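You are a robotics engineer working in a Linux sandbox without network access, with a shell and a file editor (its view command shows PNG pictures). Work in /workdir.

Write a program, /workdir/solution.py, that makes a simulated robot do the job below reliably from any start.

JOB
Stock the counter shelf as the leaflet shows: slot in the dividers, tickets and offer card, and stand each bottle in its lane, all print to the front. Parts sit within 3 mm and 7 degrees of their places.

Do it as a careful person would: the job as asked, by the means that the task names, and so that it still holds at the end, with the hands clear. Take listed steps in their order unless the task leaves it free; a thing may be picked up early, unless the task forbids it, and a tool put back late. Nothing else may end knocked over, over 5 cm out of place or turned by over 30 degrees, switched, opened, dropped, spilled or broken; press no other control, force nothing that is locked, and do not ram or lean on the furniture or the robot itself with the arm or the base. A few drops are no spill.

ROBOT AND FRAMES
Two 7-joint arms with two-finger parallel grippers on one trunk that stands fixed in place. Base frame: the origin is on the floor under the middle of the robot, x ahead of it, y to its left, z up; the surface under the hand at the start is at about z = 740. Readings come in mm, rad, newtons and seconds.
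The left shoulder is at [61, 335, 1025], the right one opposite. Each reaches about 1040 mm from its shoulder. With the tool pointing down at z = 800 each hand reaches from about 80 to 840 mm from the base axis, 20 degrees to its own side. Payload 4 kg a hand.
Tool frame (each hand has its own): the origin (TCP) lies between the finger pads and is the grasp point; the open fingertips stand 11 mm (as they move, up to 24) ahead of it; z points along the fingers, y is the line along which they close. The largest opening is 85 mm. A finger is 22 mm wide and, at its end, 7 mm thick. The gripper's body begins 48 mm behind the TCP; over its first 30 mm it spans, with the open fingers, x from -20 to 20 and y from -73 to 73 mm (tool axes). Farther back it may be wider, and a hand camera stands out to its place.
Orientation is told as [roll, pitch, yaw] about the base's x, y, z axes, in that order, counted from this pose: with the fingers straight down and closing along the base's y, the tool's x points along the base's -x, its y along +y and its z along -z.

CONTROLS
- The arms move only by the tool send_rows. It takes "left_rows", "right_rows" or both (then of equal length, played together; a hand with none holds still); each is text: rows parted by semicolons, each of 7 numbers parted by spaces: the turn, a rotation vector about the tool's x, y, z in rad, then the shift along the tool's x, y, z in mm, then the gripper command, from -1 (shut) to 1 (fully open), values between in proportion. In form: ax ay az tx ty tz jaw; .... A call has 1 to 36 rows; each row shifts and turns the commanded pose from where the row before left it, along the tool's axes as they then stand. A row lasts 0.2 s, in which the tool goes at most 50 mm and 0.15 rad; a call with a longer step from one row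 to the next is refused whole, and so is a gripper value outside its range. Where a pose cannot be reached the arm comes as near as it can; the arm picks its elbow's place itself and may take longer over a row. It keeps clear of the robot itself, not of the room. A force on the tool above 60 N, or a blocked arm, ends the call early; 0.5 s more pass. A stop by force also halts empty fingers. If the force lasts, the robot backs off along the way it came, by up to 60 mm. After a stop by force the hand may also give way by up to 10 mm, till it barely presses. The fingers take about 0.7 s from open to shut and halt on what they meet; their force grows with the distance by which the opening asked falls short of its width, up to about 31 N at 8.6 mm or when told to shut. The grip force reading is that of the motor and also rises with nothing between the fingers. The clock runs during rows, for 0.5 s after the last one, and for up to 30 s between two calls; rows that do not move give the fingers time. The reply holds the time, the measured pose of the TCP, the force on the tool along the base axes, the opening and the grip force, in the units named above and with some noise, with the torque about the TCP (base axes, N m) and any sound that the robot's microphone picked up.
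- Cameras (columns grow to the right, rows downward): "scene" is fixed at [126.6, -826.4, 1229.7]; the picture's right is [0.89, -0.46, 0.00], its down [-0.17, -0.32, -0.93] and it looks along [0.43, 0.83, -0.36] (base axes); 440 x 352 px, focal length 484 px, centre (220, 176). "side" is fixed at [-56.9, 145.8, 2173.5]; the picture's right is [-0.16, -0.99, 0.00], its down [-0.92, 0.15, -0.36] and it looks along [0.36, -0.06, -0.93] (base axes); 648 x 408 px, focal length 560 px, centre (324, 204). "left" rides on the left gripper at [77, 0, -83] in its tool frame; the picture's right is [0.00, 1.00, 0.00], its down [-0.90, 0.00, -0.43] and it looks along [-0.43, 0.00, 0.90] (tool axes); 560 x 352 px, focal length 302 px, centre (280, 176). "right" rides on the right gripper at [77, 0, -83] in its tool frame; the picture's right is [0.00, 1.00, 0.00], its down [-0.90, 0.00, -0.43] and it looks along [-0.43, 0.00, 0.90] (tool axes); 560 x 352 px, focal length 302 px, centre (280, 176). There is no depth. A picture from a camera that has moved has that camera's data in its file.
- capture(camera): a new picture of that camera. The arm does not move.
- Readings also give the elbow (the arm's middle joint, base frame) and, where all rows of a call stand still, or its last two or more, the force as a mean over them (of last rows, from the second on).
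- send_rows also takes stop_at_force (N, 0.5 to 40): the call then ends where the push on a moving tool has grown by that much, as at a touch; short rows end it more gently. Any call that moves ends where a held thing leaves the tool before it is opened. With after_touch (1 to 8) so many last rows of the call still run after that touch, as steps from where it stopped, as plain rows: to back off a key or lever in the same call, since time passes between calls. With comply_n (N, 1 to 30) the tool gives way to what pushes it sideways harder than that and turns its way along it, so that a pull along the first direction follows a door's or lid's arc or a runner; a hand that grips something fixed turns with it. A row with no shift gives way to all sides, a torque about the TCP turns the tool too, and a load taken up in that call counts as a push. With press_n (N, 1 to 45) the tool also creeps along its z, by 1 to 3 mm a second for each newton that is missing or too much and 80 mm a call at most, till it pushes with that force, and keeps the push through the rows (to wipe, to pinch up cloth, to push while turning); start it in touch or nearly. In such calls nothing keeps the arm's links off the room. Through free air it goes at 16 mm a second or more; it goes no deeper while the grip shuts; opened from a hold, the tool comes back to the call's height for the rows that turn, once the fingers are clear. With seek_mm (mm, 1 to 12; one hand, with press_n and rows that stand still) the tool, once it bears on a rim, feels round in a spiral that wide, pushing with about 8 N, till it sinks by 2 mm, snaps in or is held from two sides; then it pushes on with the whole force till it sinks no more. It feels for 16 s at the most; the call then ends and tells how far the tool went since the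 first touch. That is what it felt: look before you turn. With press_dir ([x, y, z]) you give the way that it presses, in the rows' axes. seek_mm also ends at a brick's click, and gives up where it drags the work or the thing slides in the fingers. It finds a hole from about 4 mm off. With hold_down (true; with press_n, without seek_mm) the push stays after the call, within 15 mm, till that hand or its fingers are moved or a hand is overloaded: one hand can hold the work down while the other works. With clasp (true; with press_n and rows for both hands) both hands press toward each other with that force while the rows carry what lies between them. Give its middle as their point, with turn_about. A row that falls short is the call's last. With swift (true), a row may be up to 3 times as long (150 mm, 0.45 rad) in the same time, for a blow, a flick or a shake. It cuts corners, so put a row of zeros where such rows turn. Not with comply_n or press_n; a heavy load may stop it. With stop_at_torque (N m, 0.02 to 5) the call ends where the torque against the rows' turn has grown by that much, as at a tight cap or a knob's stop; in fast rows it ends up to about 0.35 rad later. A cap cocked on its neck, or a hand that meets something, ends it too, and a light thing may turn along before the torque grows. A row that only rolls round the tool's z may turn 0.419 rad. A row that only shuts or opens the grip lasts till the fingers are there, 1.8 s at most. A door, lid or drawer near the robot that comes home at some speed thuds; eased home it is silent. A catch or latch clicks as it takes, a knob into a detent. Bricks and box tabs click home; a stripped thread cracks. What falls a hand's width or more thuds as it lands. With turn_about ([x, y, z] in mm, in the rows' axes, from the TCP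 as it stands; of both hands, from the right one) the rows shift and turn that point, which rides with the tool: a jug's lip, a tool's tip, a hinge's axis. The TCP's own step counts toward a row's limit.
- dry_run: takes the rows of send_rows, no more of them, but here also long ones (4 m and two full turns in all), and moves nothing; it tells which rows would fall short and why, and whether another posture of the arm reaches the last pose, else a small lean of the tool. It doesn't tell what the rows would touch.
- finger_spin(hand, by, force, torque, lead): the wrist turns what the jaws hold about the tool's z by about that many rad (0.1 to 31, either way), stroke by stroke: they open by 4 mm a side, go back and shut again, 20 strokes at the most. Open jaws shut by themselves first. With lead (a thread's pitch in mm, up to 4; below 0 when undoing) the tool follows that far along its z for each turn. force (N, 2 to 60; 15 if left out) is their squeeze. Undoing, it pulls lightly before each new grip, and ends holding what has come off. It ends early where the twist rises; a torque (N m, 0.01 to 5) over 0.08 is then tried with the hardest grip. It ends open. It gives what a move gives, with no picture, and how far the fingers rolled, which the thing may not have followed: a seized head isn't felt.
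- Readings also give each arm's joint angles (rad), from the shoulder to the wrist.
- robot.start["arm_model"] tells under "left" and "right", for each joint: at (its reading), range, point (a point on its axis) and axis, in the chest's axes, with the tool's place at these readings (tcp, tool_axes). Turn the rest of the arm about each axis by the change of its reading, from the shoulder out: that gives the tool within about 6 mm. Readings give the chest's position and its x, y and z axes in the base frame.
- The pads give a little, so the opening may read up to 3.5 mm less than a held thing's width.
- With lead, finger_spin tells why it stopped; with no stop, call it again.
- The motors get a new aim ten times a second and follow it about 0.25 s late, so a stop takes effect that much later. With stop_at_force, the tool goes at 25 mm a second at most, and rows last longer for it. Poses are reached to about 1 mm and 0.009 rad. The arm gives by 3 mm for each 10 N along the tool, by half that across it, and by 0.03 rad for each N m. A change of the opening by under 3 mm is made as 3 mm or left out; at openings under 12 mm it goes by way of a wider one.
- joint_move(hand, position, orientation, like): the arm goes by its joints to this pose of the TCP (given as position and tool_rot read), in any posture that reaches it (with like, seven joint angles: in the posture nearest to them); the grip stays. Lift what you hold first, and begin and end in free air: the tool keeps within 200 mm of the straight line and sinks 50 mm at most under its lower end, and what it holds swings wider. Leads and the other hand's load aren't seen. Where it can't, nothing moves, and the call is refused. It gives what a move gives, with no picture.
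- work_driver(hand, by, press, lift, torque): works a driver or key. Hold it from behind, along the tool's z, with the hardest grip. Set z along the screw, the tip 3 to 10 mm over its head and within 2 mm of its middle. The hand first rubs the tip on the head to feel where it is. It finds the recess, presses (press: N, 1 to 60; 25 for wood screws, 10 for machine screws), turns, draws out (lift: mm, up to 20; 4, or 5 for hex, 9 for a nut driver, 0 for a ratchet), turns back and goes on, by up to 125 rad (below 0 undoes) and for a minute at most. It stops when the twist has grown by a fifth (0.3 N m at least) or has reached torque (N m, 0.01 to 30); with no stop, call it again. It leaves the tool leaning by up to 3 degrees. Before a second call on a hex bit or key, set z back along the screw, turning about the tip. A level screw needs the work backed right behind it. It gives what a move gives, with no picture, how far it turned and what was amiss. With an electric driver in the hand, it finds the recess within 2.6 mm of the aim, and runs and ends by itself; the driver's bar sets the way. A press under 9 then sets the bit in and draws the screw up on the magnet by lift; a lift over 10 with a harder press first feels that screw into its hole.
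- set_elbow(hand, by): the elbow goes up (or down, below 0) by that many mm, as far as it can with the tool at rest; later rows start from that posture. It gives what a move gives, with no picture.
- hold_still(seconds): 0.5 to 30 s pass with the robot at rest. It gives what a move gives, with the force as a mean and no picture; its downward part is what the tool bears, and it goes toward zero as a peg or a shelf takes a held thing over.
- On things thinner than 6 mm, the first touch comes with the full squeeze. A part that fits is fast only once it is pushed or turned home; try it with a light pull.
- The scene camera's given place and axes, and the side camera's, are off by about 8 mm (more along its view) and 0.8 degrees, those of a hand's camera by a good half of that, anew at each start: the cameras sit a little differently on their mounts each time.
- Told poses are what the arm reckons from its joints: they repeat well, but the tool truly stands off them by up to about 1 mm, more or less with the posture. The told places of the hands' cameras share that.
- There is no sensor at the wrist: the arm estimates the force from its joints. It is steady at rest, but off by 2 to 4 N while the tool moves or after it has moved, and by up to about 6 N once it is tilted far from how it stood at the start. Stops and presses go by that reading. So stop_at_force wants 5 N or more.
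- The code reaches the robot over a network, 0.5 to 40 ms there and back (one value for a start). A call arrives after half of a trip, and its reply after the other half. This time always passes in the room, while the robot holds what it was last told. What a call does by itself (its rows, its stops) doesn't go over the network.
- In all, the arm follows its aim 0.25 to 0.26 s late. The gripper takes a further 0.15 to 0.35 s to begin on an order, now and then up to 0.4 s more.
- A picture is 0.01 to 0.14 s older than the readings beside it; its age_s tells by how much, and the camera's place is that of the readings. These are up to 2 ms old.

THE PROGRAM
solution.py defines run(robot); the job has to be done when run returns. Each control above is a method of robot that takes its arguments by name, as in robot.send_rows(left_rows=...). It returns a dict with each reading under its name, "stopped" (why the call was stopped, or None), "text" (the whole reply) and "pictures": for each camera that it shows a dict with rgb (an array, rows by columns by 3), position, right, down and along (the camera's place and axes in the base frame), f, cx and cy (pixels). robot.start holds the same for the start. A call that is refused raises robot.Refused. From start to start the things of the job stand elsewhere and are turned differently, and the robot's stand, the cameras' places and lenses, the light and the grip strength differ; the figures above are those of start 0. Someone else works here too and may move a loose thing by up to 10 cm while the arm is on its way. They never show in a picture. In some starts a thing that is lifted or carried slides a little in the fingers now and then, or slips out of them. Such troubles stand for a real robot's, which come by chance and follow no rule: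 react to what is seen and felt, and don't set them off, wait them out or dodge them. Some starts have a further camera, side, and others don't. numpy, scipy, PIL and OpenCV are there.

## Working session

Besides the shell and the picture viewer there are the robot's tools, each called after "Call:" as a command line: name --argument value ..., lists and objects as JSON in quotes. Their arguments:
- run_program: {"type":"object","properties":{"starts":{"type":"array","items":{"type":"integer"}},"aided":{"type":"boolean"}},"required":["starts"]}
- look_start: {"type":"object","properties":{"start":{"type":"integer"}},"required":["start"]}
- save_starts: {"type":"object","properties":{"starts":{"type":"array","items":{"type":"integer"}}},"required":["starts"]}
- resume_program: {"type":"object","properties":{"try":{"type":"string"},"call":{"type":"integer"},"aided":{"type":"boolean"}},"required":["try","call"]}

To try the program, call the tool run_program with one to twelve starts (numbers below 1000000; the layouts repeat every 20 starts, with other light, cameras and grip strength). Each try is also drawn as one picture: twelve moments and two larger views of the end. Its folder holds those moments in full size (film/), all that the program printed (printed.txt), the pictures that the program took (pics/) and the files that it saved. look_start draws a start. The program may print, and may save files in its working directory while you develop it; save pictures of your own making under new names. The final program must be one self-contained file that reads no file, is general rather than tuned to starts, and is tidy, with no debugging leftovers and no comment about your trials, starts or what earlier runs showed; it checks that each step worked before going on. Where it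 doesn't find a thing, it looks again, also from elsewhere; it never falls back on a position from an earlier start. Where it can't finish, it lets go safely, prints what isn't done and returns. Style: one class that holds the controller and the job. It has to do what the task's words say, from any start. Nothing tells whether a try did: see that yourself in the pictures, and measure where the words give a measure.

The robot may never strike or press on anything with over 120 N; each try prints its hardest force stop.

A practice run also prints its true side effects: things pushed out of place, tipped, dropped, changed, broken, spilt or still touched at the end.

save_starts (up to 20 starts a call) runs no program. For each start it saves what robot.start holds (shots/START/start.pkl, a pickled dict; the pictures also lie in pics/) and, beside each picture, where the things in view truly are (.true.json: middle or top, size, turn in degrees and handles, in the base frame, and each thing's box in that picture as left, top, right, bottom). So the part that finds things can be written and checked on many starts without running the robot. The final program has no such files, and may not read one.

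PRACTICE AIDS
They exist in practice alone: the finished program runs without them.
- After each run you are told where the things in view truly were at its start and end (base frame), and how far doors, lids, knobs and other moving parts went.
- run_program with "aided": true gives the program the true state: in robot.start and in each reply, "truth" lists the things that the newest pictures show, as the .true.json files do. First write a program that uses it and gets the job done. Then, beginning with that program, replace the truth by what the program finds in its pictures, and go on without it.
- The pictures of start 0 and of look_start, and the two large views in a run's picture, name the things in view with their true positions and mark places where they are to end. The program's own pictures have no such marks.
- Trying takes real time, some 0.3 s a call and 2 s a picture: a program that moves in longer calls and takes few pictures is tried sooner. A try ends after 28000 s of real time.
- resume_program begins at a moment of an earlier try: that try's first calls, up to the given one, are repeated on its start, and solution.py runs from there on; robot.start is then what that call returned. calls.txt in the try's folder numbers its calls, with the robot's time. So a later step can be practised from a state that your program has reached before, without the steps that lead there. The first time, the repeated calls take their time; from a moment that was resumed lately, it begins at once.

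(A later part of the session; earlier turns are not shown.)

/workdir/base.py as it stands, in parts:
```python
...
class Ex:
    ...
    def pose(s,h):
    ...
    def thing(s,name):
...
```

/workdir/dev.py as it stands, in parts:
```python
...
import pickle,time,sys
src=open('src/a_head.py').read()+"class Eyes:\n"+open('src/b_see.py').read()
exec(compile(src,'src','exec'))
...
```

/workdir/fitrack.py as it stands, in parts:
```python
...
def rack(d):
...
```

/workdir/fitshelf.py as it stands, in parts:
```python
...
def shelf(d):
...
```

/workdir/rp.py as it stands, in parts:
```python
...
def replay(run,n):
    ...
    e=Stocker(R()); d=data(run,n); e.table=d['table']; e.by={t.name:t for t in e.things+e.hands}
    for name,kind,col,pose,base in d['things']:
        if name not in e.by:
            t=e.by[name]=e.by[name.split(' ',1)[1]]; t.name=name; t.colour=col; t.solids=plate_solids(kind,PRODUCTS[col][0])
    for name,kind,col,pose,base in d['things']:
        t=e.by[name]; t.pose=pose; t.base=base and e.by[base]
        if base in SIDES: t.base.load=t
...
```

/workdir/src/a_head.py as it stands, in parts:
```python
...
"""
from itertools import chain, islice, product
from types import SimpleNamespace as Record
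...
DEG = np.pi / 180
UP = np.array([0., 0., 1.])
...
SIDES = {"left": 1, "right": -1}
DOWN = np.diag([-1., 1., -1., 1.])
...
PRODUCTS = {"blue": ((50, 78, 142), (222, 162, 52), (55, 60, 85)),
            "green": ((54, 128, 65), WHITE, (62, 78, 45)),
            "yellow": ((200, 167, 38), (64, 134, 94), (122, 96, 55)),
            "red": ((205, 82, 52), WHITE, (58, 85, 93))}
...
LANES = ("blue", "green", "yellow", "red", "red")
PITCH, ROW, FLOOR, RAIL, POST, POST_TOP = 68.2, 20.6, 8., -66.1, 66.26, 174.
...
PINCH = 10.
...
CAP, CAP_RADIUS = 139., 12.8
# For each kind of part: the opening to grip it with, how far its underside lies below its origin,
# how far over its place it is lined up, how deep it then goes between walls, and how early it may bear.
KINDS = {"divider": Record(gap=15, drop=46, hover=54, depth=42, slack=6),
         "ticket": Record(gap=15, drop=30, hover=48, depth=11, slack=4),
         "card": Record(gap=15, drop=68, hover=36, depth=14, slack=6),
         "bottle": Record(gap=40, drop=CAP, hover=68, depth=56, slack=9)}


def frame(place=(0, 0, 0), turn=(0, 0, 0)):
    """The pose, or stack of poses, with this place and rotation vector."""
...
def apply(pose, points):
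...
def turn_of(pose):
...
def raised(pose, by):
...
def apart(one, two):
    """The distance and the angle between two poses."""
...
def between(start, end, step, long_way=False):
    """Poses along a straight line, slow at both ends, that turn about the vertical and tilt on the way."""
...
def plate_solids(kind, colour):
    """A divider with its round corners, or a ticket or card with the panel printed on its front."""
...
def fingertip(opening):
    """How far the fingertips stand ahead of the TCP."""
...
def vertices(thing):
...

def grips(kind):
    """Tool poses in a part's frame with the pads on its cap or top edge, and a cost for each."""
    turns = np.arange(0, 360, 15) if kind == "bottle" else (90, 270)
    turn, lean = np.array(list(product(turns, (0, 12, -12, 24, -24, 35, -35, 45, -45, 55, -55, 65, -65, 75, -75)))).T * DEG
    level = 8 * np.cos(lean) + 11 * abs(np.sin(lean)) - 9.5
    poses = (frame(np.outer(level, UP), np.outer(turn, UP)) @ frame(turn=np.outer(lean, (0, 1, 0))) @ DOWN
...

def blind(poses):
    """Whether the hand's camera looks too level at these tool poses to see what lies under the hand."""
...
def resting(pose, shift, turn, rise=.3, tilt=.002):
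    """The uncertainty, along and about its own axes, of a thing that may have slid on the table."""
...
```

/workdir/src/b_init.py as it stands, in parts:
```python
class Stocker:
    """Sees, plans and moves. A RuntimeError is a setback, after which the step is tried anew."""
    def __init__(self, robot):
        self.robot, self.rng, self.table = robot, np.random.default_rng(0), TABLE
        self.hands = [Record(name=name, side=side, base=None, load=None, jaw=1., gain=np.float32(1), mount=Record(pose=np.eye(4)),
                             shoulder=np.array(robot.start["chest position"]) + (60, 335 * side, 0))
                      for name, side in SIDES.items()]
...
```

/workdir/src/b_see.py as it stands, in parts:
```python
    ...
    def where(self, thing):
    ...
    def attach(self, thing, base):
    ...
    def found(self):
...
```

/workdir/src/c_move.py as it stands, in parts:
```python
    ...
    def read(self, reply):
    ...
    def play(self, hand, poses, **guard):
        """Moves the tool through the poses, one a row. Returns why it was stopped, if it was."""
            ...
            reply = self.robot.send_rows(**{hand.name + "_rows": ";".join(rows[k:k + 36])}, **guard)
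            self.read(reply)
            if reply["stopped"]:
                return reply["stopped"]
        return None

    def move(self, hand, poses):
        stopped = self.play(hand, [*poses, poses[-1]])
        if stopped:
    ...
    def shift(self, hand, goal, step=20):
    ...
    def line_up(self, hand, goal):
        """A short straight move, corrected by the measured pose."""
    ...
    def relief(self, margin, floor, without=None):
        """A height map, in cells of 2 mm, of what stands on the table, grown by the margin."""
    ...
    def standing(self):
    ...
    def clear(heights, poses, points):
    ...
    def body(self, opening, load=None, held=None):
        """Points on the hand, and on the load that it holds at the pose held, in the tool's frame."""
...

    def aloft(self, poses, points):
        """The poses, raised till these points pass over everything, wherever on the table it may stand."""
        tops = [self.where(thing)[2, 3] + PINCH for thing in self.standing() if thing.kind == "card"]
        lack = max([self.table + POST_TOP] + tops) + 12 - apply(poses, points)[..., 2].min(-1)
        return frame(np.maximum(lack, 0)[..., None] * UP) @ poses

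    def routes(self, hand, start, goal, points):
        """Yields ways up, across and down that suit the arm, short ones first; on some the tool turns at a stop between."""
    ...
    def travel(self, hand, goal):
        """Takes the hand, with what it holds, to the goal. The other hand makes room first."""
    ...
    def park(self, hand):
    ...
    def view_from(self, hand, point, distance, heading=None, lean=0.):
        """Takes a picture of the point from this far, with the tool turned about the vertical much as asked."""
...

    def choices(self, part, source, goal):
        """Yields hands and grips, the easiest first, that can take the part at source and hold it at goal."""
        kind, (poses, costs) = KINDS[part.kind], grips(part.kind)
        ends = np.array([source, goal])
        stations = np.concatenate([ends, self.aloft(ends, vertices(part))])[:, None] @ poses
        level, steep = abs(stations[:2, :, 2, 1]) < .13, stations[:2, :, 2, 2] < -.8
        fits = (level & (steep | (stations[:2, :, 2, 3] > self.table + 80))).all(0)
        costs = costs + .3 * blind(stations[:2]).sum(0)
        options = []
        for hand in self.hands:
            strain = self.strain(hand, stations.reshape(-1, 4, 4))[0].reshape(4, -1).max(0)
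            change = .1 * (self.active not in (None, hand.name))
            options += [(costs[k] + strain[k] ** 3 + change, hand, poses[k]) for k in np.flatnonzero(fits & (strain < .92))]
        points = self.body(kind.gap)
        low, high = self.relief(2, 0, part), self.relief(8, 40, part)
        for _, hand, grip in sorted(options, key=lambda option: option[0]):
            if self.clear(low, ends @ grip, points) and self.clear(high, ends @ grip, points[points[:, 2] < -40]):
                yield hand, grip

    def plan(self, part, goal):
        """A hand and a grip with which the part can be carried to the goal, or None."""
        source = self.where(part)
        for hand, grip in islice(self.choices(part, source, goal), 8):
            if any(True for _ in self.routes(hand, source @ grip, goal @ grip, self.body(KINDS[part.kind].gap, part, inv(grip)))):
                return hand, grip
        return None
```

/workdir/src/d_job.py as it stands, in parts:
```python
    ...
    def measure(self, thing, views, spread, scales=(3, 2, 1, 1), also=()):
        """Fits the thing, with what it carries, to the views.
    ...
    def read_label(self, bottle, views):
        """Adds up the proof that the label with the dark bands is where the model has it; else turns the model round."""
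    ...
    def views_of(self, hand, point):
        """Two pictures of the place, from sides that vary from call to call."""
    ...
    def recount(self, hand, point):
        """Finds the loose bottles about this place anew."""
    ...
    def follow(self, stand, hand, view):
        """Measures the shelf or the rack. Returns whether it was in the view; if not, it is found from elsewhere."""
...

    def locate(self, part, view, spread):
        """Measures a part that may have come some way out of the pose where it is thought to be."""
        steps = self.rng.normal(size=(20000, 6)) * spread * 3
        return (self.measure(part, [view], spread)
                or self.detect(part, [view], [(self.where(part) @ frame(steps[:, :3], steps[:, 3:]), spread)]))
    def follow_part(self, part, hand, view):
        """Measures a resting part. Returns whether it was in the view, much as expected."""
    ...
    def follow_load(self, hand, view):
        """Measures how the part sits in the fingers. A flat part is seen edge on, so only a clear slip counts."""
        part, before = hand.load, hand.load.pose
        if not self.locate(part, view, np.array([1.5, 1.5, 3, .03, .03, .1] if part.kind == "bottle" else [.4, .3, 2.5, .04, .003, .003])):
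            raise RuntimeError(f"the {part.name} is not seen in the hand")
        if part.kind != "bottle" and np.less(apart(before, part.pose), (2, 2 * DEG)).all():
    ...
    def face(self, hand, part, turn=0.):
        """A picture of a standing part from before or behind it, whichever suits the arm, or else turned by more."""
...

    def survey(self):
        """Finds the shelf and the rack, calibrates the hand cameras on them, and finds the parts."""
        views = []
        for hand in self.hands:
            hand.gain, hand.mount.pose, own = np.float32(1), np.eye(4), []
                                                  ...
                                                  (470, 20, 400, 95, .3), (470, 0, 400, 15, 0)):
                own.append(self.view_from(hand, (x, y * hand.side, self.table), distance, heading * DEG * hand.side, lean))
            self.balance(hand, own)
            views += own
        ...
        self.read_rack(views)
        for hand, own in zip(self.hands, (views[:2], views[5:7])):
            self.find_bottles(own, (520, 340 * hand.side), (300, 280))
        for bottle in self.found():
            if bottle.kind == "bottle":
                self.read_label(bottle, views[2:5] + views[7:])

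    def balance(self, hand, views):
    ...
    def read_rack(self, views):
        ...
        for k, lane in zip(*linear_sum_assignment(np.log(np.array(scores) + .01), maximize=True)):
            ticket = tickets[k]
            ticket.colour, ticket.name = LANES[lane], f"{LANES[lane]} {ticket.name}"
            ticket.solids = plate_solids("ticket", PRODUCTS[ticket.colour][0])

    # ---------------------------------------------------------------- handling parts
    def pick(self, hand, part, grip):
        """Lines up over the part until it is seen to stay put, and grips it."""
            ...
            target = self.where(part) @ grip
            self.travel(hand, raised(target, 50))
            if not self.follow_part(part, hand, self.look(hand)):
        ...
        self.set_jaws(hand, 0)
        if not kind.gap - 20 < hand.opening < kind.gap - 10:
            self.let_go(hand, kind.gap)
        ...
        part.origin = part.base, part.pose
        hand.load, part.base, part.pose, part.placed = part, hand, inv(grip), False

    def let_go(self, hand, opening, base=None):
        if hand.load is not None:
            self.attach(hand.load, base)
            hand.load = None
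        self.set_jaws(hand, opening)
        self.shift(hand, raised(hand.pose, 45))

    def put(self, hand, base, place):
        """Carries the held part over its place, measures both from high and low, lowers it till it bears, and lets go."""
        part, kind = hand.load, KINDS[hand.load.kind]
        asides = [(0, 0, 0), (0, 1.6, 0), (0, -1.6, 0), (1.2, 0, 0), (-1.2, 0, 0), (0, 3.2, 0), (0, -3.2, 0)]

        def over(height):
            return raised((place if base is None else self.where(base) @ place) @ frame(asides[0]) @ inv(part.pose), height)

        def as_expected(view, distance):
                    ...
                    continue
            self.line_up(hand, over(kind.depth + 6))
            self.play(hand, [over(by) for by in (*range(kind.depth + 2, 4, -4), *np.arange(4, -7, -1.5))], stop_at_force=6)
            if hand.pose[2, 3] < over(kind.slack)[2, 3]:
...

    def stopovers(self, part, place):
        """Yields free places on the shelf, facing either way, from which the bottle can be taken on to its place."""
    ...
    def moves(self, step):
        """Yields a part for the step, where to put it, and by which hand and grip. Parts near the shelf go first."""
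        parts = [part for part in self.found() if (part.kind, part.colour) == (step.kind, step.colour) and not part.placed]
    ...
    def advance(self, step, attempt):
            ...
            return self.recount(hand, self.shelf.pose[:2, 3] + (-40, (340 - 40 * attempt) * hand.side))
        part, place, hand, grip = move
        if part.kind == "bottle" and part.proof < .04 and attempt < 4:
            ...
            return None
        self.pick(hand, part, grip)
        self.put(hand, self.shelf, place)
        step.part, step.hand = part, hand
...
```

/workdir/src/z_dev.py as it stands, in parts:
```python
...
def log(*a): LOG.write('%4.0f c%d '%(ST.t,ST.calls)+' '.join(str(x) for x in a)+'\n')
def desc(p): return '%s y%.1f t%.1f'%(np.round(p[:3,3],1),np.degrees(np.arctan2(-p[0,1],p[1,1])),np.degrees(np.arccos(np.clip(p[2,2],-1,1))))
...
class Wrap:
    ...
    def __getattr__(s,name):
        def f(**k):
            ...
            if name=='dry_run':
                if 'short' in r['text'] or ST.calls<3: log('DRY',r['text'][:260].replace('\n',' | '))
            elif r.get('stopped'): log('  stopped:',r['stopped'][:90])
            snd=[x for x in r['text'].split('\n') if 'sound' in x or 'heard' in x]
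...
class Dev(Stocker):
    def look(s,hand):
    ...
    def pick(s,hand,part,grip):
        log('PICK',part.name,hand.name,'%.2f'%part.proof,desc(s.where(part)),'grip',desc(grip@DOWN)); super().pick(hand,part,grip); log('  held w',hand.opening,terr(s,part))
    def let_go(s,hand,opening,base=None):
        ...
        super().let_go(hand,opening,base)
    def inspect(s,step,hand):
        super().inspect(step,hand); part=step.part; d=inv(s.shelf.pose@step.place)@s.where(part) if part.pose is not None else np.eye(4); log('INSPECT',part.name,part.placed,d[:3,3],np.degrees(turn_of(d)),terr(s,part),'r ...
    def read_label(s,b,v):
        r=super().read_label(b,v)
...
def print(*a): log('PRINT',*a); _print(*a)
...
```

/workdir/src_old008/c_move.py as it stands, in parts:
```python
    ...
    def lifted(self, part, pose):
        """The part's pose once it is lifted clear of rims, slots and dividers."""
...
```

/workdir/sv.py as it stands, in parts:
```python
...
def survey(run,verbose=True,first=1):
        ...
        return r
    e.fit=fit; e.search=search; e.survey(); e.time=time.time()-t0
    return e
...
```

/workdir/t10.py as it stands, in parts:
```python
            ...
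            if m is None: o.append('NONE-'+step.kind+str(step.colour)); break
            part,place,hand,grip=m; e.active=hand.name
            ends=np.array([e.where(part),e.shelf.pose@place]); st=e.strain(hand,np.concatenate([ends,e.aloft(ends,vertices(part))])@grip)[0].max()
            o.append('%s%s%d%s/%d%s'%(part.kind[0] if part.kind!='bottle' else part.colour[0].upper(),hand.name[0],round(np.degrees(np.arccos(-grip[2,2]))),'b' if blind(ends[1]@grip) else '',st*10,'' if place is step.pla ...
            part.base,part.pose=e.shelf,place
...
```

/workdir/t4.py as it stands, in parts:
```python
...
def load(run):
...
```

View /workdir/tmp/m.png

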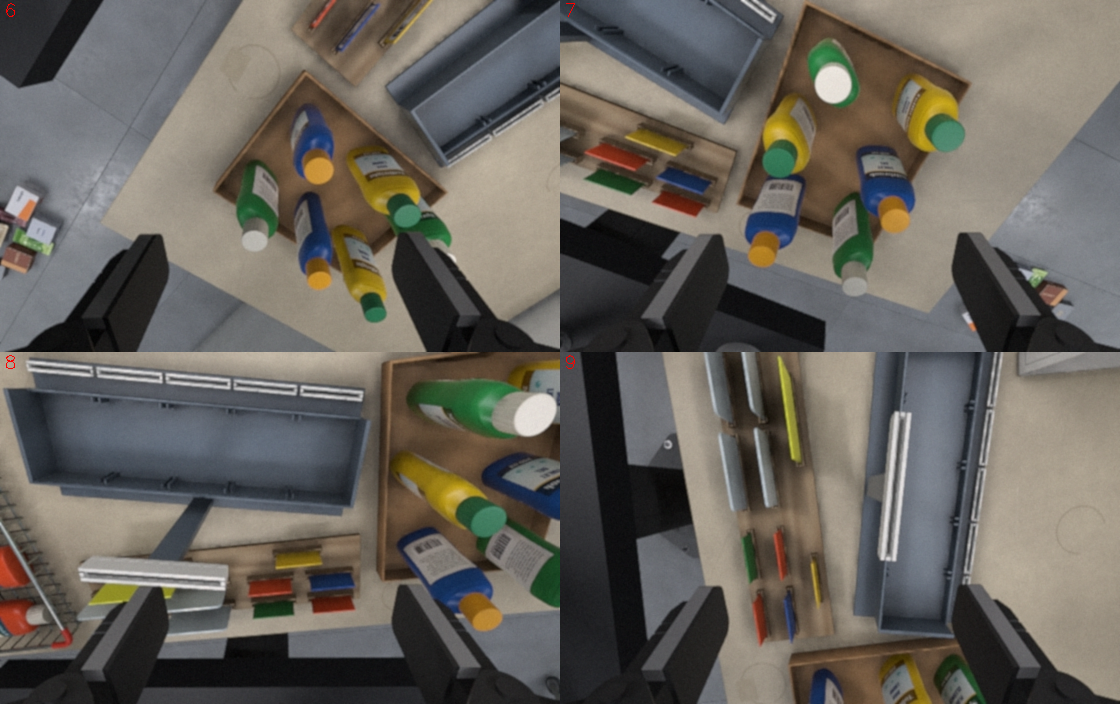

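```bash
cd /workdir && cp -r src src_old011 && grep -h "held w" runs/011*/log.txt runs/010*/log.txt | awk '{print $5}' | sort -n | uniq -c | tr '\n' ';'; python - <<'E'
import re
def sub(f,a,b,n=1):
    s=open(f).read(); assert s.count(a)>=1,(f,a); assert n==0 or s.count(a)==n,(f,a,s.count(a)); open(f,'w').write(s.replace(a,b))
A='src/a_head.py'; C='src/c_move.py'; D='src/d_job.py'
sub(A,'''# For each kind of part: the opening to grip it with, how far its underside lies below its origin,
# how far over its place it is lined up, how deep it then goes between walls, and how early it may bear.
KINDS = {"divider": Record(gap=15, drop=46, hover=54, depth=42, slack=6),
         "ticket": Record(gap=15, drop=30, hover=48, depth=11, slack=4),
         "card": Record(gap=15, drop=68, hover=36, depth=14, slack=6),
         "bottle": Record(gap=40, drop=CAP, hover=68, depth=56, slack=9)}
''','''# For each kind of part: the opening before the grip and the least in it, how far its underside lies below its
# origin, how far over its place it is lined up, how deep it then goes between walls, and how early it may bear.
KINDS = {"divider": Record(gap=15, least=1, drop=46, hover=54, depth=42, slack=6),
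         "ticket": Record(gap=15, least=1, drop=30, hover=48, depth=11, slack=4),
         "card": Record(gap=15, least=1, drop=68, hover=36, depth=14, slack=6),
         "bottle": Record(gap=40, least=20, drop=CAP, hover=68, depth=56, slack=9)}
LEANS = np.array([0, 12, -12, 24, -24, 35, -35, 45, -45, 55, -55, 65, -65, 75, -75])
''')
sub(A,'''def grips(kind):
    """Tool poses in a part's frame with the pads on its cap or top edge, and a cost for each."""
    turns = np.arange(0, 360, 15) if kind == "bottle" else (90, 270)
    turn, lean = np.array(list(product(turns, (0, 12, -12, 24, -24, 35, -35, 45, -45, 55, -55, 65, -65, 75, -75)))).T * DEG
''','''def lying(pose):
    return pose[2, 2] < .5


def grips(kind, leans=LEANS):
    """Tool poses in a part's frame with the pads on its cap or top edge, and a cost for each."""
    turns = np.arange(0, 360, 15) if kind == "bottle" else (90, 270)
    turn, lean = np.array(list(product(turns, leans))).T * DEG
''')
sub(C,'''            self.read(reply)
            if reply["stopped"]:
''','''            self.read(reply)
            if hand.load and (hand.opening < KINDS[hand.load.kind].least or "left the tool" in str(reply["stopped"])):
                hand.load, hand.lost = None, hand.load
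                hand.lost.base, hand.lost.pose = hand.lost.origin
                raise RuntimeError(f"the {hand.lost.name} has slipped out")
            if reply["stopped"]:
''')
sub(C,'''    def aloft(self, poses, points):
        """The poses, raised till these points pass over everything, wherever on the table it may stand."""
        tops = [self.where(thing)[2, 3] + PINCH for thing in self.standing() if thing.kind == "card"]
        lack = max([self.table + POST_TOP] + tops) + 12 - apply(poses, points)[..., 2].min(-1)
        return frame(np.maximum(lack, 0)[..., None] * UP) @ poses
''','''    def ceiling(self):
        """A height that is over everything, wherever on the table it may stand."""
        return max([self.table + POST_TOP] + [self.where(card)[2, 3] + PINCH for card in self.standing() if card.kind == "card"]) + 12

    def aloft(self, poses, points):
        """The poses, raised till these points are at the ceiling or over it."""
        lack = self.ceiling() - apply(poses, points)[..., 2].min(-1)
        return frame(np.maximum(lack, 0)[..., None] * UP) @ poses
''')
s=open(C).read()
i=s.index('    def choices(')
s=s[:i]+'''    def choices(self, part, source, goal):
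        """Yields a hand, its grip on the part at source and its hold of it at goal, the easiest first.

        The two differ for a lying bottle, which swings in line with the fingers as it is lifted.
        """
        kind, (takes, costs) = KINDS[part.kind], grips(part.kind)
        holds = grips(part.kind, 0 * LEANS)[0] if lying(source) else takes
        ends = np.array([source @ takes, goal @ holds])
        lifts = [raised(poses, self.ceiling() + kind.drop - end[2, 3]) for poses, end in zip(ends, (source, goal))]
        fits = ((abs(ends[..., 2, 1]) < .13) & (ends[..., 2, 2] < -.8)).all(0)
        costs = (-1 if lying(source) else 1) * costs + .3 * blind(ends).sum(0)
        options = []
        for hand in self.hands:
            strain = self.strain(hand, np.concatenate([*ends, *lifts]))[0].reshape(4, -1).max(0)
            change = .1 * (self.active not in (None, hand.name))
            options += [(costs[k] + strain[k] ** 3 + change, hand, k) for k in np.flatnonzero(fits & (strain < .92))]
        points = self.body(kind.gap)
        low, high = self.relief(2, 0, part), self.relief(8, 40, part)
        for _, hand, k in sorted(options, key=lambda option: option[0]):
            if self.clear(low, ends[:, k], points) and self.clear(high, ends[:, k], points[points[:, 2] < -40]):
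                yield hand, takes[k], holds[k]

    def plan(self, part, goal):
        """The first of the choices with which there is a way from the part to the goal, or None."""
        source = self.where(part)
        for hand, take, hold in islice(self.choices(part, source, goal), 8):
            if any(True for _ in self.routes(hand, source @ take, goal @ hold, self.body(KINDS[part.kind].gap, part, inv(hold)))):
                return hand, take, hold
        return None

'''
s=s.replace("costs = (-1 if lying(source) else 1) * costs + .3 * blind(ends).sum(0)","costs = costs + .3 * blind(ends).sum(0)")
open(C,'w').write(s)
sub('src/b_init.py','base=None, load=None, jaw=1., gain=np.float32(1), mount=Record(pose=np.eye(4)),\n                             shoulder=','base=None, load=None, lost=None, jaw=1., gain=np.float32(1),\n                             mount=Record(pose=np.eye(4)), shoulder=')
E
sed -n 1,12p src/b_init.py
```

```text
     10 1.9;      6 2.0;      9 2.1;      8 2.7;      8 2.8;      8 2.9;      2 25.2;      1 25.5;      9 25.6;class Stocker:
    """Sees, plans and moves. A RuntimeError is a setback, after which the step is tried anew."""

    def __init__(self, robot):
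        self.robot, self.rng, self.table = robot, np.random.default_rng(0), TABLE
        self.hands = [Record(name=name, side=side, base=None, load=None, lost=None, jaw=1., gain=np.float32(1),
                             mount=Record(pose=np.eye(4)), shoulder=np.array(robot.start["chest position"]) + (60, 335 * side, 0))
                      for name, side in SIDES.items()]
        self.read(robot.start)
        self.active, self.things, self.skins = None, [], {}
        self.shelf = self.add("shelf", "shelf", shelf_solids())
        self.rack = self.add("rack", "rack", rack_solids())
```

```bash
cd /workdir && python - <<'E'
def sub(f,a,b,n=1):
    s=open(f).read(); assert s.count(a)>=1,(f,a); assert n==0 or s.count(a)==n,(f,a,s.count(a)); open(f,'w').write(s.replace(a,b))
A='src/a_head.py'; C='src/c_move.py'; D='src/d_job.py'
sub('src/b_init.py','load=None, lost=None, jaw=1., gain=np.float32(1),\n                             mount=Record(pose=np.eye(4)), shoulder=','load=None, jaw=1., gain=np.float32(1), mount=Record(pose=np.eye(4)),\n                             shoulder=')
sub(C,'''                hand.load, hand.lost = None, hand.load
                hand.lost.base, hand.lost.pose = hand.lost.origin
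                raise RuntimeError(f"the {hand.lost.name} has slipped out")
''','''                self.attach(hand.load, None)
                hand.load = None
                raise RuntimeError(f"the {hand.name} hand has lost its part")
''')
sub(D,'''    def locate(self, part, view, spread):
        """Measures a part that may have come some way out of the pose where it is thought to be."""
        steps = self.rng.normal(size=(20000, 6)) * spread * 3
''','''    def locate(self, part, view, spread, swing=(0, 0, 0)):
        """Measures a part that may have come some way out of its supposed pose, or have swung about an axis."""
        steps = self.rng.normal(size=(20000, 6)) * spread * 3
        steps[:, 3:] += self.rng.normal(size=(20000, 1)) * swing
''')
sub(D,'''        if not self.locate(part, view, np.array([1.5, 1.5, 3, .03, .03, .1] if part.kind == "bottle" else [.4, .3, 2.5, .04, .003, .003])):
''','''        spread, swing = ([1.5, 1.5, 3, .04, .04, .1], .6) if part.kind == "bottle" else ([.4, .3, 2.5, .04, .003, .003], .1)
        if not self.locate(part, view, np.array(spread), swing * part.pose[1, :3]):
''')
sub(D,'''    def survey(self):
        """Finds the shelf and the rack, calibrates the hand cameras on them, and finds the parts."""
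        views = []
''','''    def survey(self, attempt):
        """Finds the shelf and the rack, calibrates the hand cameras on them, and finds the parts."""
        self.shelf.pose, self.rack.pose, views = None, None, []
''')
sub(D,'''                own.append(self.view_from(hand, (x, y * hand.side, self.table), distance, heading * DEG * hand.side, lean))
''','''                x, y = (x, y) + self.rng.uniform(-40, 40, 2) * min(attempt, 2)
                own.append(self.view_from(hand, (x, y * hand.side, self.table), distance, heading * DEG * hand.side, lean))
''')
sub(D,'''        for hand, own in zip(self.hands, (views[:2], views[5:7])):
''','''        for hand, own in zip(self.hands, (views[:3], views[5:8])):
''')
sub(D,'''                self.read_label(bottle, views[2:5] + views[7:])
''','''                self.read_label(bottle, views[3:5] + views[8:])
        for hand in self.hands[::-1] * 3:
            if len(self.found()) < len(self.things):
                self.recount(hand, self.beside(hand))
        return True

    def beside(self, hand):
        """A place on this hand's side of the shelf, varying from call to call."""
        return self.shelf.pose[:2, 3] + self.rng.uniform((-100, 240), (20, 400)) * (1, hand.side)
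''')
sub(D,'''            ticket = tickets[k]
            ticket.colour, ticket.name = LANES[lane], f"{LANES[lane]} {ticket.name}"
            ticket.solids = plate_solids("ticket", PRODUCTS[ticket.colour][0])
''','''            tickets[k].colour, tickets[k].solids = LANES[lane], plate_solids("ticket", PRODUCTS[LANES[lane]][0])
''')
sub(D,'raised(target, 50))','raised(target, 56))')
sub(D,'kind.gap - 20 < hand.opening','kind.least < hand.opening')
sub(D,'''        hand.load, part.base, part.pose, part.placed = part, hand, inv(grip), False

''','''        hand.load, part.base, part.pose, part.placed = part, hand, inv(grip), False

    def hang(self, hand, hold):
        """Lifts a bottle that was taken lying, and tips it out till its weight has swung it in line with the fingers."""
        part = hand.load
        self.shift(hand, raised(hand.pose, self.ceiling() + CAP + 5 - self.where(part)[2, 3]), 15)
        for _ in range(4):
            self.follow_load(hand, self.look(hand))
            if apart(inv(part.pose), hold)[1] < 15 * DEG or self.where(part)[2, 2] < .15:
                return
            turns = frame(turn=np.outer(np.arange(24) * 15 * DEG, UP)) @ self.where(part) @ hold
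            poses = np.tile(turns, (3, 1, 1))
            poses[:, :3, 3] = np.repeat([hand.pose[:3, 3], *((540, y, hand.pose[2, 3]) for y in (-150, 150))], 24, axis=0)
            costs = 2 * self.strain(hand, poses)[0] ** 3 + [np.dot(apart(hand.pose, pose), (.0005, .1)) for pose in poses]
            self.travel(hand, poses[costs.argmin()])

''')
sub(D,'''            self.line_up(hand, over(kind.depth + 6))
''','''            if self.play(hand, between(hand.pose, over(kind.depth + 6), 7), stop_at_force=8):
                continue
            self.line_up(hand, over(kind.depth + 6))
''')
s=open(D).read()
i=s.index('    def stopovers(')
s=s[:i]+'''    def deliver(self, hand, hold, place):
        """Puts the held part in its place or, after setbacks, where it is safe. Looks for it if it slips out."""
        part = hand.load
        refuges = [part.origin] * 2 if not lying(self.where(part)) else [(self.shelf, spot) for spot in self.stopovers(part, place)]
        for base, spot in [(self.shelf, place)] * 2 + refuges[:3]:
            try:
                if lying(self.where(part)):
                    self.hang(hand, hold)
                return self.put(hand, base, spot)
            except RuntimeError as setback:
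                print("Setback:", setback)
                if hand.load is None:
                    return self.retrieve(hand, part, [part.origin, (base, spot)])
        raise RuntimeError(f"the {part.name} cannot be put down")

    def retrieve(self, hand, part, seats):
        """Takes a part that has slipped out to be in the nearest of the seats, till a picture tells more."""
        point = self.where(part)[:2, 3]
        part.base, part.pose = min(seats, key=lambda seat: norm(self.where(Record(base=seat[0], pose=seat[1]))[:2, 3] - point))
        self.let_go(hand, KINDS[part.kind].gap)
        if part.kind == "bottle":
            self.attach(part, None)
            self.recount(hand, point)

    # ---------------------------------------------------------------- the job

    def stopovers(self, part, place):
        """Yields free places on the shelf, facing either way, from which the bottle can be taken on to its place."""
        heights = self.relief(2, 0, part)
        spots = [frame((x, lane * PITCH, FLOOR + CAP), turn * UP) for x, lane, turn in product((ROW, -ROW), range(-2, 3), (np.pi, 0))]
        for spot in sorted(spots, key=lambda spot: (spot[0, 0] > 0, apart(spot, place)[0])):
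            if (self.clear(heights, raised(self.shelf.pose @ spot, 60), vertices(part))
                    and any(True for _ in self.choices(part, self.shelf.pose @ spot, self.shelf.pose @ place))):
                yield spot

    def moves(self, step):
        """Yields a part for the step, where to put it, and by which hand and grips. Parts near the place go first."""
        parts = [part for part in self.found() if (part.kind, part.colour) == (step.kind, step.colour) and not part.placed]
        parts.sort(key=lambda part: norm(self.where(part)[:3, 3] - (self.shelf.pose @ step.place)[:3, 3]))
        for part in parts:
            for place in chain([step.place], self.stopovers(part, step.place) if part.kind == "bottle" else ()):
                choice = self.plan(part, self.shelf.pose @ place)
                if choice:
                    yield part, place, *choice

    def seated(self, step):
        """Whether the step's part was last seen well within its tolerance."""
        middle = frame((PINCH - KINDS[step.kind].drop) / 2 * UP)
        return np.less(apart(self.where(step.part) @ middle, self.shelf.pose @ step.place @ middle), (2.2, 4.5 * DEG)).all()

    def inspect(self, step):
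        """Looks at the step's part from close by and notes whether it is placed."""
        part = step.part
        part.placed = False
        for _ in range(4):
            if part.pose is None or apart(self.where(part), self.shelf.pose @ step.place)[0] > 20:
                return
            self.attach(part, self.shelf)
            if self.follow_part(part, step.hand, self.face(step.hand, part)):
                part.placed = self.seated(step)
                return

    def advance(self, step, attempt):
        """Moves one part toward the step's place, or looks for what is lacking to do so. Returns whether it is there."""
        if step.part is not None and step.part.placed:
            return True
        move = next(self.moves(step), None)
        if move is None:
            hand = self.hands[attempt % 2]
            self.recount(hand, self.beside(hand))
            raise RuntimeError(f"no grip takes a {step.kind} to its place")
        part, place, hand, take, hold = move
        if part.kind == "bottle" and part.proof < .04 and attempt < 4:
            self.follow_part(part, hand, self.face(hand, part, attempt * np.pi))
            return False
        self.pick(hand, part, take)
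        self.deliver(hand, hold, place)
        step.part, step.hand = part, hand
        self.inspect(step)
        return part.placed

    def persist(self, action, *arguments):
        """Repeats the action, which is told the number of its attempt, till it reports success."""
        for attempt in range(10):
            try:
                if action(*arguments, attempt):
                    return
            except RuntimeError as setback:
                if any(hand.load for hand in self.hands):
                    raise
                print("Setback:", setback)
        raise RuntimeError("too many setbacks")

    def review(self, steps, attempt):
        """Looks over the bottles on the shelf and sets right those that have been disturbed."""
        hand = steps[-1 - attempt].hand
        views = self.views_of(hand, self.shelf.pose[:2, 3])
        if not self.follow(self.shelf, hand, views[-1]):
            return False
        for step in steps:
            if not (self.measure(step.part, views, resting(step.place, 2, .05, .7, .003)) and self.seated(step)):
                self.inspect(step)
                self.persist(self.advance, step)
        return True

    @staticmethod
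    def leaflet():
        """The steps in their order. The lying bottles lead each row, as standing ones would be in the hand's way."""
        def step(kind, colour, x, y, floor=FLOOR, turn=0.):
            return Record(kind=kind, colour=colour, place=frame((x, y, floor + KINDS[kind].drop), turn * UP), part=None, hand=None)

        return ([step("divider", None, 0, (1.5 - k) * PITCH, turn=np.pi / 2) for k in range(4)]
                + [step("ticket", LANES[k], RAIL, (2 - k) * PITCH) for k in range(5)]
                + [step("bottle", LANES[k], x, (2 - k) * PITCH) for x in (ROW, -ROW) for k in (4, 3, 0, 1, 2)]
                + [step("card", None, POST, 0, 160)])

    def withdraw(self, hand):
        """Takes the hand clear; what it still holds is lowered till it bears and let go."""
        if hand.load is not None:
            self.play(hand, between(hand.pose, raised(hand.pose, self.table - hand.pose[2, 3]), 7), stop_at_force=6)
            self.let_go(hand, KINDS[hand.load.kind].gap)
        if self.active == hand.name:
            self.park(hand)

    def work(self):
        steps = self.leaflet()
        self.active = "right"
        try:
            self.persist(self.survey)
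            for step in steps:
                if step.kind == "card":
                    self.persist(self.review, [step for step in steps if step.kind == "bottle"])
                self.persist(self.advance, step)
        except RuntimeError as setback:
            undone = [f"{step.colour or ''} {step.kind}".strip() for step in steps if not (step.part and step.part.placed)]
            print(f"Stopped, as {setback}. Not done: {', '.join(undone)}.")
        for hand in self.hands:
            with suppress(RuntimeError):
                self.withdraw(hand)


def run(robot):
    Stocker(robot).work()
'''
open(D,'w').write(s)
sub(A,'from itertools import chain','from contextlib import suppress\nfrom itertools import chain')
Z='src/z_dev.py'
sub(Z,'''    def inspect(s,step,hand):
        super().inspect(step,hand);''','''    def follow_load(s,hand,view):
        super().follow_load(hand,view); p=hand.load
        if p.kind=='bottle': log('  LOAD',hand.name,'w',hand.opening,'in tool',desc(DOWN@p.pose),'world tilt %.0f'%np.degrees(np.arccos(s.where(p)[2,2])))
    def inspect(s,step):
        super().inspect(step);''')
sub(Z,"'real %.0f'%(time.time()-T0))\n    def read_label","'real %.0f cpu %.0f'%(time.time()-T0,time.process_time()))\n    def read_label")
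sub(Z,"log('  stopped:',r['stopped'][:90])","log('  stopped:',r['stopped'][:75],[r[h+'_grip_width'] for h in SIDES],[r[h+'_position'] for h in SIDES if h+'_rows' in k])")
sub(Z,"log('PICK',part.name,hand.name","log('PICK',part.name,part.colour,hand.name")
sub(Z,"if 'short' in r['text'] or ST.calls<3:","if 'short' in r['text']:")
open('src/x_reds.py','w').write('''
_leaf=Stocker.leaflet
Stocker.leaflet=staticmethod(lambda:[s for s in _leaf() if s.kind=='bottle' and s.colour=='red' or s.kind=='card'])
''')
sub('rp.py','''    for name,kind,col,pose,base in d['things']:
        if name not in e.by:
            t=e.by[name]=e.by[name.split(' ',1)[1]]; t.name=name; t.colour=col; t.solids=plate_solids(kind,PRODUCTS[col][0])
''','''    for name,kind,col,pose,base in d['things']:
        if kind=='ticket' and col:
            t=e.by[name]=e.by[name[name.index('ticket'):]]; t.name=name; t.colour=col; t.solids=plate_solids(kind,PRODUCTS[col][0])
''')
sub('sv.py','e.survey();','e.recount=lambda *a:0; e.survey(0);')
sub('t10.py','part,place,hand,grip=m;','part,place,hand,grip,hold=m;')
sub('t10.py',"ends=np.array([e.where(part),e.shelf.pose@place]); st=e.strain(hand,np.concatenate([ends,e.aloft(ends,vertices(part))])@grip)[0].max()","ends=np.array([e.where(part),e.shelf.pose@place]); st=e.strain(hand,np.concatenate([ends,e.aloft(ends,vertices(part))])@np.array([grip,hold]*2))[0].max()")
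sub('t10.py',"blind(ends[1]@grip)","blind(ends[1]@hold)")
E
python build.py reds; export OMP_NUM_THREADS=1 OPENBLAS_NUM_THREADS=1; (python t10.py 009_start2{0,1,2,3,4} > tmp/a.txt 2>&1 &  python t10.py 009_start2{5,6,7,8,9} > tmp/b.txt 2>&1; wait); cat tmp/a.txt tmp/b.txt
```

```text
20 0s dr0/4 dr0/6 dl0/7 dl0/7 tr12/4 tr12/5 tr12/7 tl12/6 tl0/6 Rl55/6 Rl65/7 Br12/3 Gr12/3 Yr12/5 Rl65/8 Rl55/8 Br12/3 NONE-bottlegreen Yr24/6 cl12/3 proof [0.01 0.03 0.08]
21 2s dl12/2 dl24/3 dl12/5 dl24/4 tl12/1 tl0/3 tl12/2 tl12/4 tr0/1 Rl55/8> Rr24/5 Rr55/7> Rr12/8 Br35/5 Gr35/4 Yr24/6 Rl55/8> Rl24/5 NONE-bottlered Br24/8 Gr24/5 Yr24/3 cr35/6 proof [0.02 0.03 0.04]
22 1s dl0/3 dl12/4 dl12/5 dl12/7 tl12/2 tl0/1 tl12/1 tl12/3 tr0/2 Rl55/8> Rr12/9 Rl55/7> Rl12/8 Br35/4 Gr24/6 Yr24/6 Rr55/8 Rl55/6> Rl12/8 Br24/6 NONE-bottlegreen Yr24/2 cl24/6 proof [0.02 0.03 0.06]
23 0s dl0/2 dr12/5 dr12/6 dr12/7 tr0/4 tr12/2 tr0/2 tr0/3 tr12/0 Rr55/5> Rr0/5 Rr55/8 Br24/3 Gr12/4 Yr12/3 Rr75/7 Rl55/7> Rr0/4 Br12/5 Gr12/3 Yr12/2 cr12/5 proof [0.03 0.05 0.05]
24 0s dl0/2 dl12/5 dr12/3 dr0/5 tl0/1 tl0/0 tl0/1 tl0/2 tl0/4 Rr65/6 Rr55/6 Bl24/4 Gr24/4 Yr12/5 Rl75/9 Rr65/5 Br24/7 Gr24/3 Yr12/4 cl12/5 proof [0.04 0.06 0.1 ]
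25 0s dl12/4 dr12/3 dr12/4 dr12/4 tr0/5 tr0/4 tr0/3 tr12/0 tr12/1 Rr55/6 Rr55/6 Br24/4 Gr24/3 Yr12/3 Rr75/6 Rl55/8> Rr12/5 Br12/6 Gr12/4 Yr12/2 cr12/4 proof [0.   0.04 0.06]
26 2s dl12/4 dl12/5 dl12/6 dr12/7 tl12/4 tl0/2 tl12/4 tl12/4 tr0/3 Rl55/7> Rr24/6 Rr55/8> Rr24/4 Br35/6 Gr35/6 Yr12/8> Yl24/4 Rl55/7> Rl24/6 NONE-bottlered Br24/8 NONE-bottlegreen Yr24/6> Yl12/9 cl35/7 proof [0.   0.01 0.03]
27 0s dl0/2 dl12/5 dr12/4 dr0/6 tl0/2 tl0/0 tl0/2 tl0/2 tl12/3 Rr55/6 Rl55/9 Bl24/6 Gr24/5 Yr12/7 Rr65/6 Rl55/7 Br24/6 Gr24/4 Yr12/6 cl12/5 proof [0.   0.03 0.08]
28 1s dl0/3 dl12/5 dr12/4 dr0/6 tl12/1 tl0/0 tl0/3 tr0/1 tr12/0 Rl55/7> Rr0/6 Rr55/6 Br24/6 Gr24/3 Yr12/4 Rr65/6 Rl55/7> Rr0/6 Br24/4 Gr24/2 Yr12/3 cr12/6 proof [0.04 0.05 0.06]
29 2s dl12/4 dl24/2 dl12/6 dl24/5 tl12/3 tl12/3 tl12/4 tr12/2 tr0/2 Rl65/8> Rl35/6 Rr55/7> Rr24/4 Bl35/4 Gr35/4 Yr35/7 Rl65/8> Rl24/6 NONE-bottlered Br35/9 NONE-bottlegreen Yr35/5 cr35/7 proof [0.01 0.02 0.03]
```

```bash
cd /workdir && cat > ed.py <<'E'
def sub(f,a,b,n=1):
    s=open(f).read(); assert s.count(a)>=1,(f,a); assert n==0 or s.count(a)==n,(f,a,s.count(a)); open(f,'w').write(s.replace(a,b))
def swap(f,start,end,new):
    s=open(f).read(); i=s.index(start); k=s.index(end,i+1) if end else len(s); open(f,'w').write(s[:i]+new+s[k:])
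A='src/a_head.py'; B='src/b_see.py'; I='src/b_init.py'; C='src/c_move.py'; D='src/d_job.py'; Z='src/z_dev.py'
E
python - <<'E'
from ed import *
sub(A,'LEANS = np.array([0, 12, -12, 24, -24, 35, -35, 45, -45, 55, -55, 65, -65, 75, -75])\n','')
swap(A,'def grips(','def blind(','''def grips(kind):
    """Tool poses in a part's frame with the pads on its cap or top edge, and a cost for each."""
    turns = np.arange(0, 360, 15) if kind == "bottle" else (90, 270)
    turn, lean = np.array(list(product(turns, np.arange(-8, 9) * 11.25))).T * DEG
    corner = np.minimum(abs(lean), 54 * DEG)
    level = 8 * np.cos(corner) + 11 * np.sin(corner) - 9.5
    poses = (frame(np.outer(level, UP), np.outer(turn, UP)) @ frame(turn=np.outer(lean, (0, 1, 0))) @ DOWN
             @ frame((8 - fingertip(KINDS[kind].gap - 14)) * UP))
    return poses, lean ** 2 + (.25 * np.sin(turn) ** 2 if kind == "bottle" else 0)


''')
swap(C,'    def choices(',None,'''    def choices(self, part, source, goal):
        """Yields a hand, its grip on the part at source and its hold of it at goal, the easiest first.

        The two differ for a lying bottle, which swings down between the pads as it is lifted.
        """
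        kind, (poses, costs) = KINDS[part.kind], grips(part.kind)
        ends = np.array([source @ poses, goal @ poses])
        lifts = [raised(tools, self.ceiling() + kind.drop - end[2, 3]) for tools, end in zip(ends, (source, goal))]
        fits = (abs(ends[..., 2, 1]) < .13) & (ends[..., 2, 2] < np.where(ends[..., 2, 3] > self.table + 80, -.5, -.8))
        swings = np.arccos(np.clip(poses[:, :3, 2] @ poses[:, :3, 2].T, -1, 1))
        pairs = (poses[:, :3, 1] @ poses[:, :3, 1].T > .999) & (lying(source) | (swings < .01))
        take, hold = np.nonzero(pairs & np.outer(*fits))
        costs = costs[hold] + (swings[take, hold] - .7 * lying(source)) ** 2 + .3 * blind(ends[0, take]) + .3 * blind(ends[1, hold])
        options = []
        for hand in self.hands:
            strains = self.strain(hand, np.concatenate([*ends, *lifts]))[0].reshape(2, 2, -1).max(0)
            strain, change = np.maximum(strains[0, take], strains[1, hold]), .1 * (self.active not in (None, hand.name))
            options += [(costs[k] + strain[k] ** 3 + change, hand, k) for k in np.flatnonzero(strain < .92)]
        points = self.body(kind.gap)
        low, high = self.relief(2, 0, part), self.relief(8, 40, part)
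        for _, hand, k in sorted(options, key=lambda option: option[0]):
            tools = ends[(0, 1), (take[k], hold[k])]
            if self.clear(low, tools, points) and self.clear(high, tools, points[points[:, 2] < -40]):
                yield hand, poses[take[k]], poses[hold[k]]

    def plan(self, part, goal):
        """The first hand and grip with which there is a way from the part to the goal, or None."""
        source = self.where(part)
        for hand, take, hold in islice(self.choices(part, source, goal), 8):
            if any(True for _ in self.routes(hand, source @ take, goal @ hold, self.body(KINDS[part.kind].gap, part, inv(hold)))):
                return hand, take
        return None

''')
swap(D,'    def hang(','    def let_go(','''    def hang(self, hand, goal):
        """Lifts a bottle that was taken lying and tips it, till its weight has swung it into a hold that suits the goal."""
        part = hand.load
        holds = [hold for who, _, hold in self.choices(part, goal, goal) if who is hand and hold[:3, 1] @ part.pose[1, :3] > .99]
        self.shift(hand, raised(hand.pose, self.ceiling() + CAP + 5 - self.where(part)[2, 3]), 15)
        for _ in range(5):
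            self.follow_load(hand, self.look(hand))
            lack = min((turn_of(part.pose @ hold)[1] for hold in holds), key=abs, default=np.pi)
            tip = lack + np.sign(lack) * np.arccos(self.where(part)[2, 2])
            if abs(lack) < 7 * DEG:
                return
            if abs(tip) > 110 * DEG:
                break
            turns = frame(turn=np.outer(np.arange(24) * 15 * DEG, UP)) @ inv(part.pose) @ frame(turn=(0, tip, 0))
            poses = np.tile(turns, (3, 1, 1))
            poses[:, :3, 3] = np.repeat([hand.pose[:3, 3], *((540, y, hand.pose[2, 3]) for y in (-150, 150))], 24, axis=0)
            costs = 2 * self.strain(hand, poses)[0] ** 3 + [np.dot(apart(hand.pose, pose), (.0005, .1)) for pose in poses]
            self.travel(hand, poses[costs.argmin()])
        raise RuntimeError(f"the {part.name} does not swing into a hold that suits its place")

''')
sub(D,'''    def deliver(self, hand, hold, place):''','''    def deliver(self, hand, place):''')
sub(D,'''        part = hand.load
        refuges = [part.origin] * 2 if not lying(self.where(part)) else [(self.shelf, spot) for spot in self.stopovers(part, place)]
        for base, spot in [(self.shelf, place)] * 2 + refuges[:3]:
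            try:
                if lying(self.where(part)):
                    self.hang(hand, hold)
''','''        part, swings = hand.load, lying(self.where(hand.load))
        refuges = ((self.shelf, spot) for spot in self.stopovers(part, place)) if swings else [part.origin] * 2
        for base, spot in chain([(self.shelf, place)] * 2, islice(refuges, 4)):
            try:
                if swings:
                    self.hang(hand, self.shelf.pose @ spot)
''')
sub(D,'part, place, hand, take, hold = move','part, place, hand, grip = move')
sub(D,'self.pick(hand, part, take)\n        self.deliver(hand, hold, place)','self.pick(hand, part, grip)\n        self.deliver(hand, place)')
sub(D,'and by which hand and grips.','and by which hand and grip.')
sub('t10.py','part,place,hand,grip,hold=m;','part,place,hand,grip=m; hold=next(h for w,t,h in e.choices(part,e.where(part),e.shelf.pose@place) if w is hand and np.allclose(t,grip));')
sub('t10.py',"'b' if blind(ends[1]@hold) else ''","('-%d'%round(np.degrees(np.arccos(-hold[2,2]))) if lying(ends[0]) else '')+('b' if blind(ends[1]@hold) else '')")
E
python build.py reds; export OMP_NUM_THREADS=1 OPENBLAS_NUM_THREADS=1; (python t10.py 009_start2{0,1,2,3,4} > tmp/a.txt 2>&1 &  python t10.py 009_start2{5,6,7,8,9} > tmp/b.txt 2>&1; wait); cat tmp/a.txt tmp/b.txt | sed 's/proof.*//'
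```

```text
20 0s dr0/4 dr0/6 dl0/7 dl0/7 tr11/4 tr11/6 tr11/7 tl11/6 tl0/6 Rl68-0/5 Rl68-0/7 Br11/3 Gr11/3 Yr11/6 Rl79-0/8 Rl56-11/5 Br11/4 NONE-bottlegreen Yr23/6 cl11/3 
21 2s dl11/2 dl11/6 dl11/6 dl23/4 tl11/1 tl0/3 tl11/2 tl11/4 tr0/1 Rl79-34/6 Rl79-34/4 Bl34/3 Gr34/3 Yr23/6 Rl79-34/4 NONE-bottlered Br45/5 Gr34/3 Yr22/3 cr34/7 
22 0s dl0/3 dl11/5 dl11/5 dl11/7 tl11/1 tl0/1 tl11/1 tl11/3 tr0/2 Rl79-34/6 Rl79-34/4 Br34/4 Gr34/3 Yr23/6 Rr56-11/7 Rl79-34/2 Br23/6 NONE-bottlegreen Yr22/2 cl23/6 
23 1s dl0/2 dr11/6 dr11/6 dr11/7 tr0/4 tr11/2 tr0/2 tr0/3 tr11/1 Rr56-11/8 Rr56-11/7 Br22/3 Gr23/2 Yr11/3 Rr68-11/8 Rl79-23/6 Br11/5 Gr11/3 Yr11/2 cr11/5 
24 1s dl0/2 dl11/5 dr11/3 dr0/5 tl0/1 tl0/0 tl0/1 tl0/2 tl0/4 Rl90-34/2 Rl79-23/3 Bl23/5 Gr22/4 Yr23/4 Rl68-11/6 Rl79-23/2 Br23/7 Gr23/4 Yr11/4 cl11/5 
25 0s dl11/3 dr11/3 dr11/4 dr11/4 tr0/5 tr0/4 tr0/3 tr11/0 tr11/1 Rr56-11/6 Rr56-11/5 Br22/4 Gr23/3 Yr11/3 Rr79-11/5 Rl79-34/3 Br11/6 Gr11/4 Yr11/2 cr11/4 
26 1s dl11/4 dl11/5 dl11/6 dr11/6 tl11/4 tl0/2 tl11/4 tl11/4 tr0/3 Rl79-34/7 Rl90-23/7 Br34/6 Gr34/6 Yr34/8 Rr56-11/7 Rl79-34/3 Br23/8 NONE-bottlegreen Yr34/5> Yl11/8 cl34/7 
27 1s dl0/2 dl11/5 dr11/4 dr0/6 tl0/2 tl0/0 tl0/2 tl0/2 tl11/3 Rl79-34/3 Rl68-11/6 Bl34/3 Gr34/3 Yr11/7 Rr68-11/5 Rl56-11/5 Br23/6 Gr22/4 Yr11/5 cl11/5 
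28 1s dl0/3 dl11/5 dr11/4 dr0/6 tl11/1 tl0/0 tl0/3 tl11/3 tr11/0 Rl79-34/5 Rl79-34/2 Br23/6 Gr23/4 Yr23/2 Rr68-11/5 Rl79-23/4 Br22/4 Gr23/2 Yr11/3 cr11/6 
29 1s dl11/4 dl11/7 dl11/6 dl23/5 tl11/3 tl11/3 tl11/4 tr11/2 tr0/2 Rl79-34/6 Rl79-34/4 Bl34/4 Gr34/5 Yr34/7 Rl79-34/5 NONE-bottlered Br45/7 NONE-bottlegreen Yr34/5 cr34/7 
```

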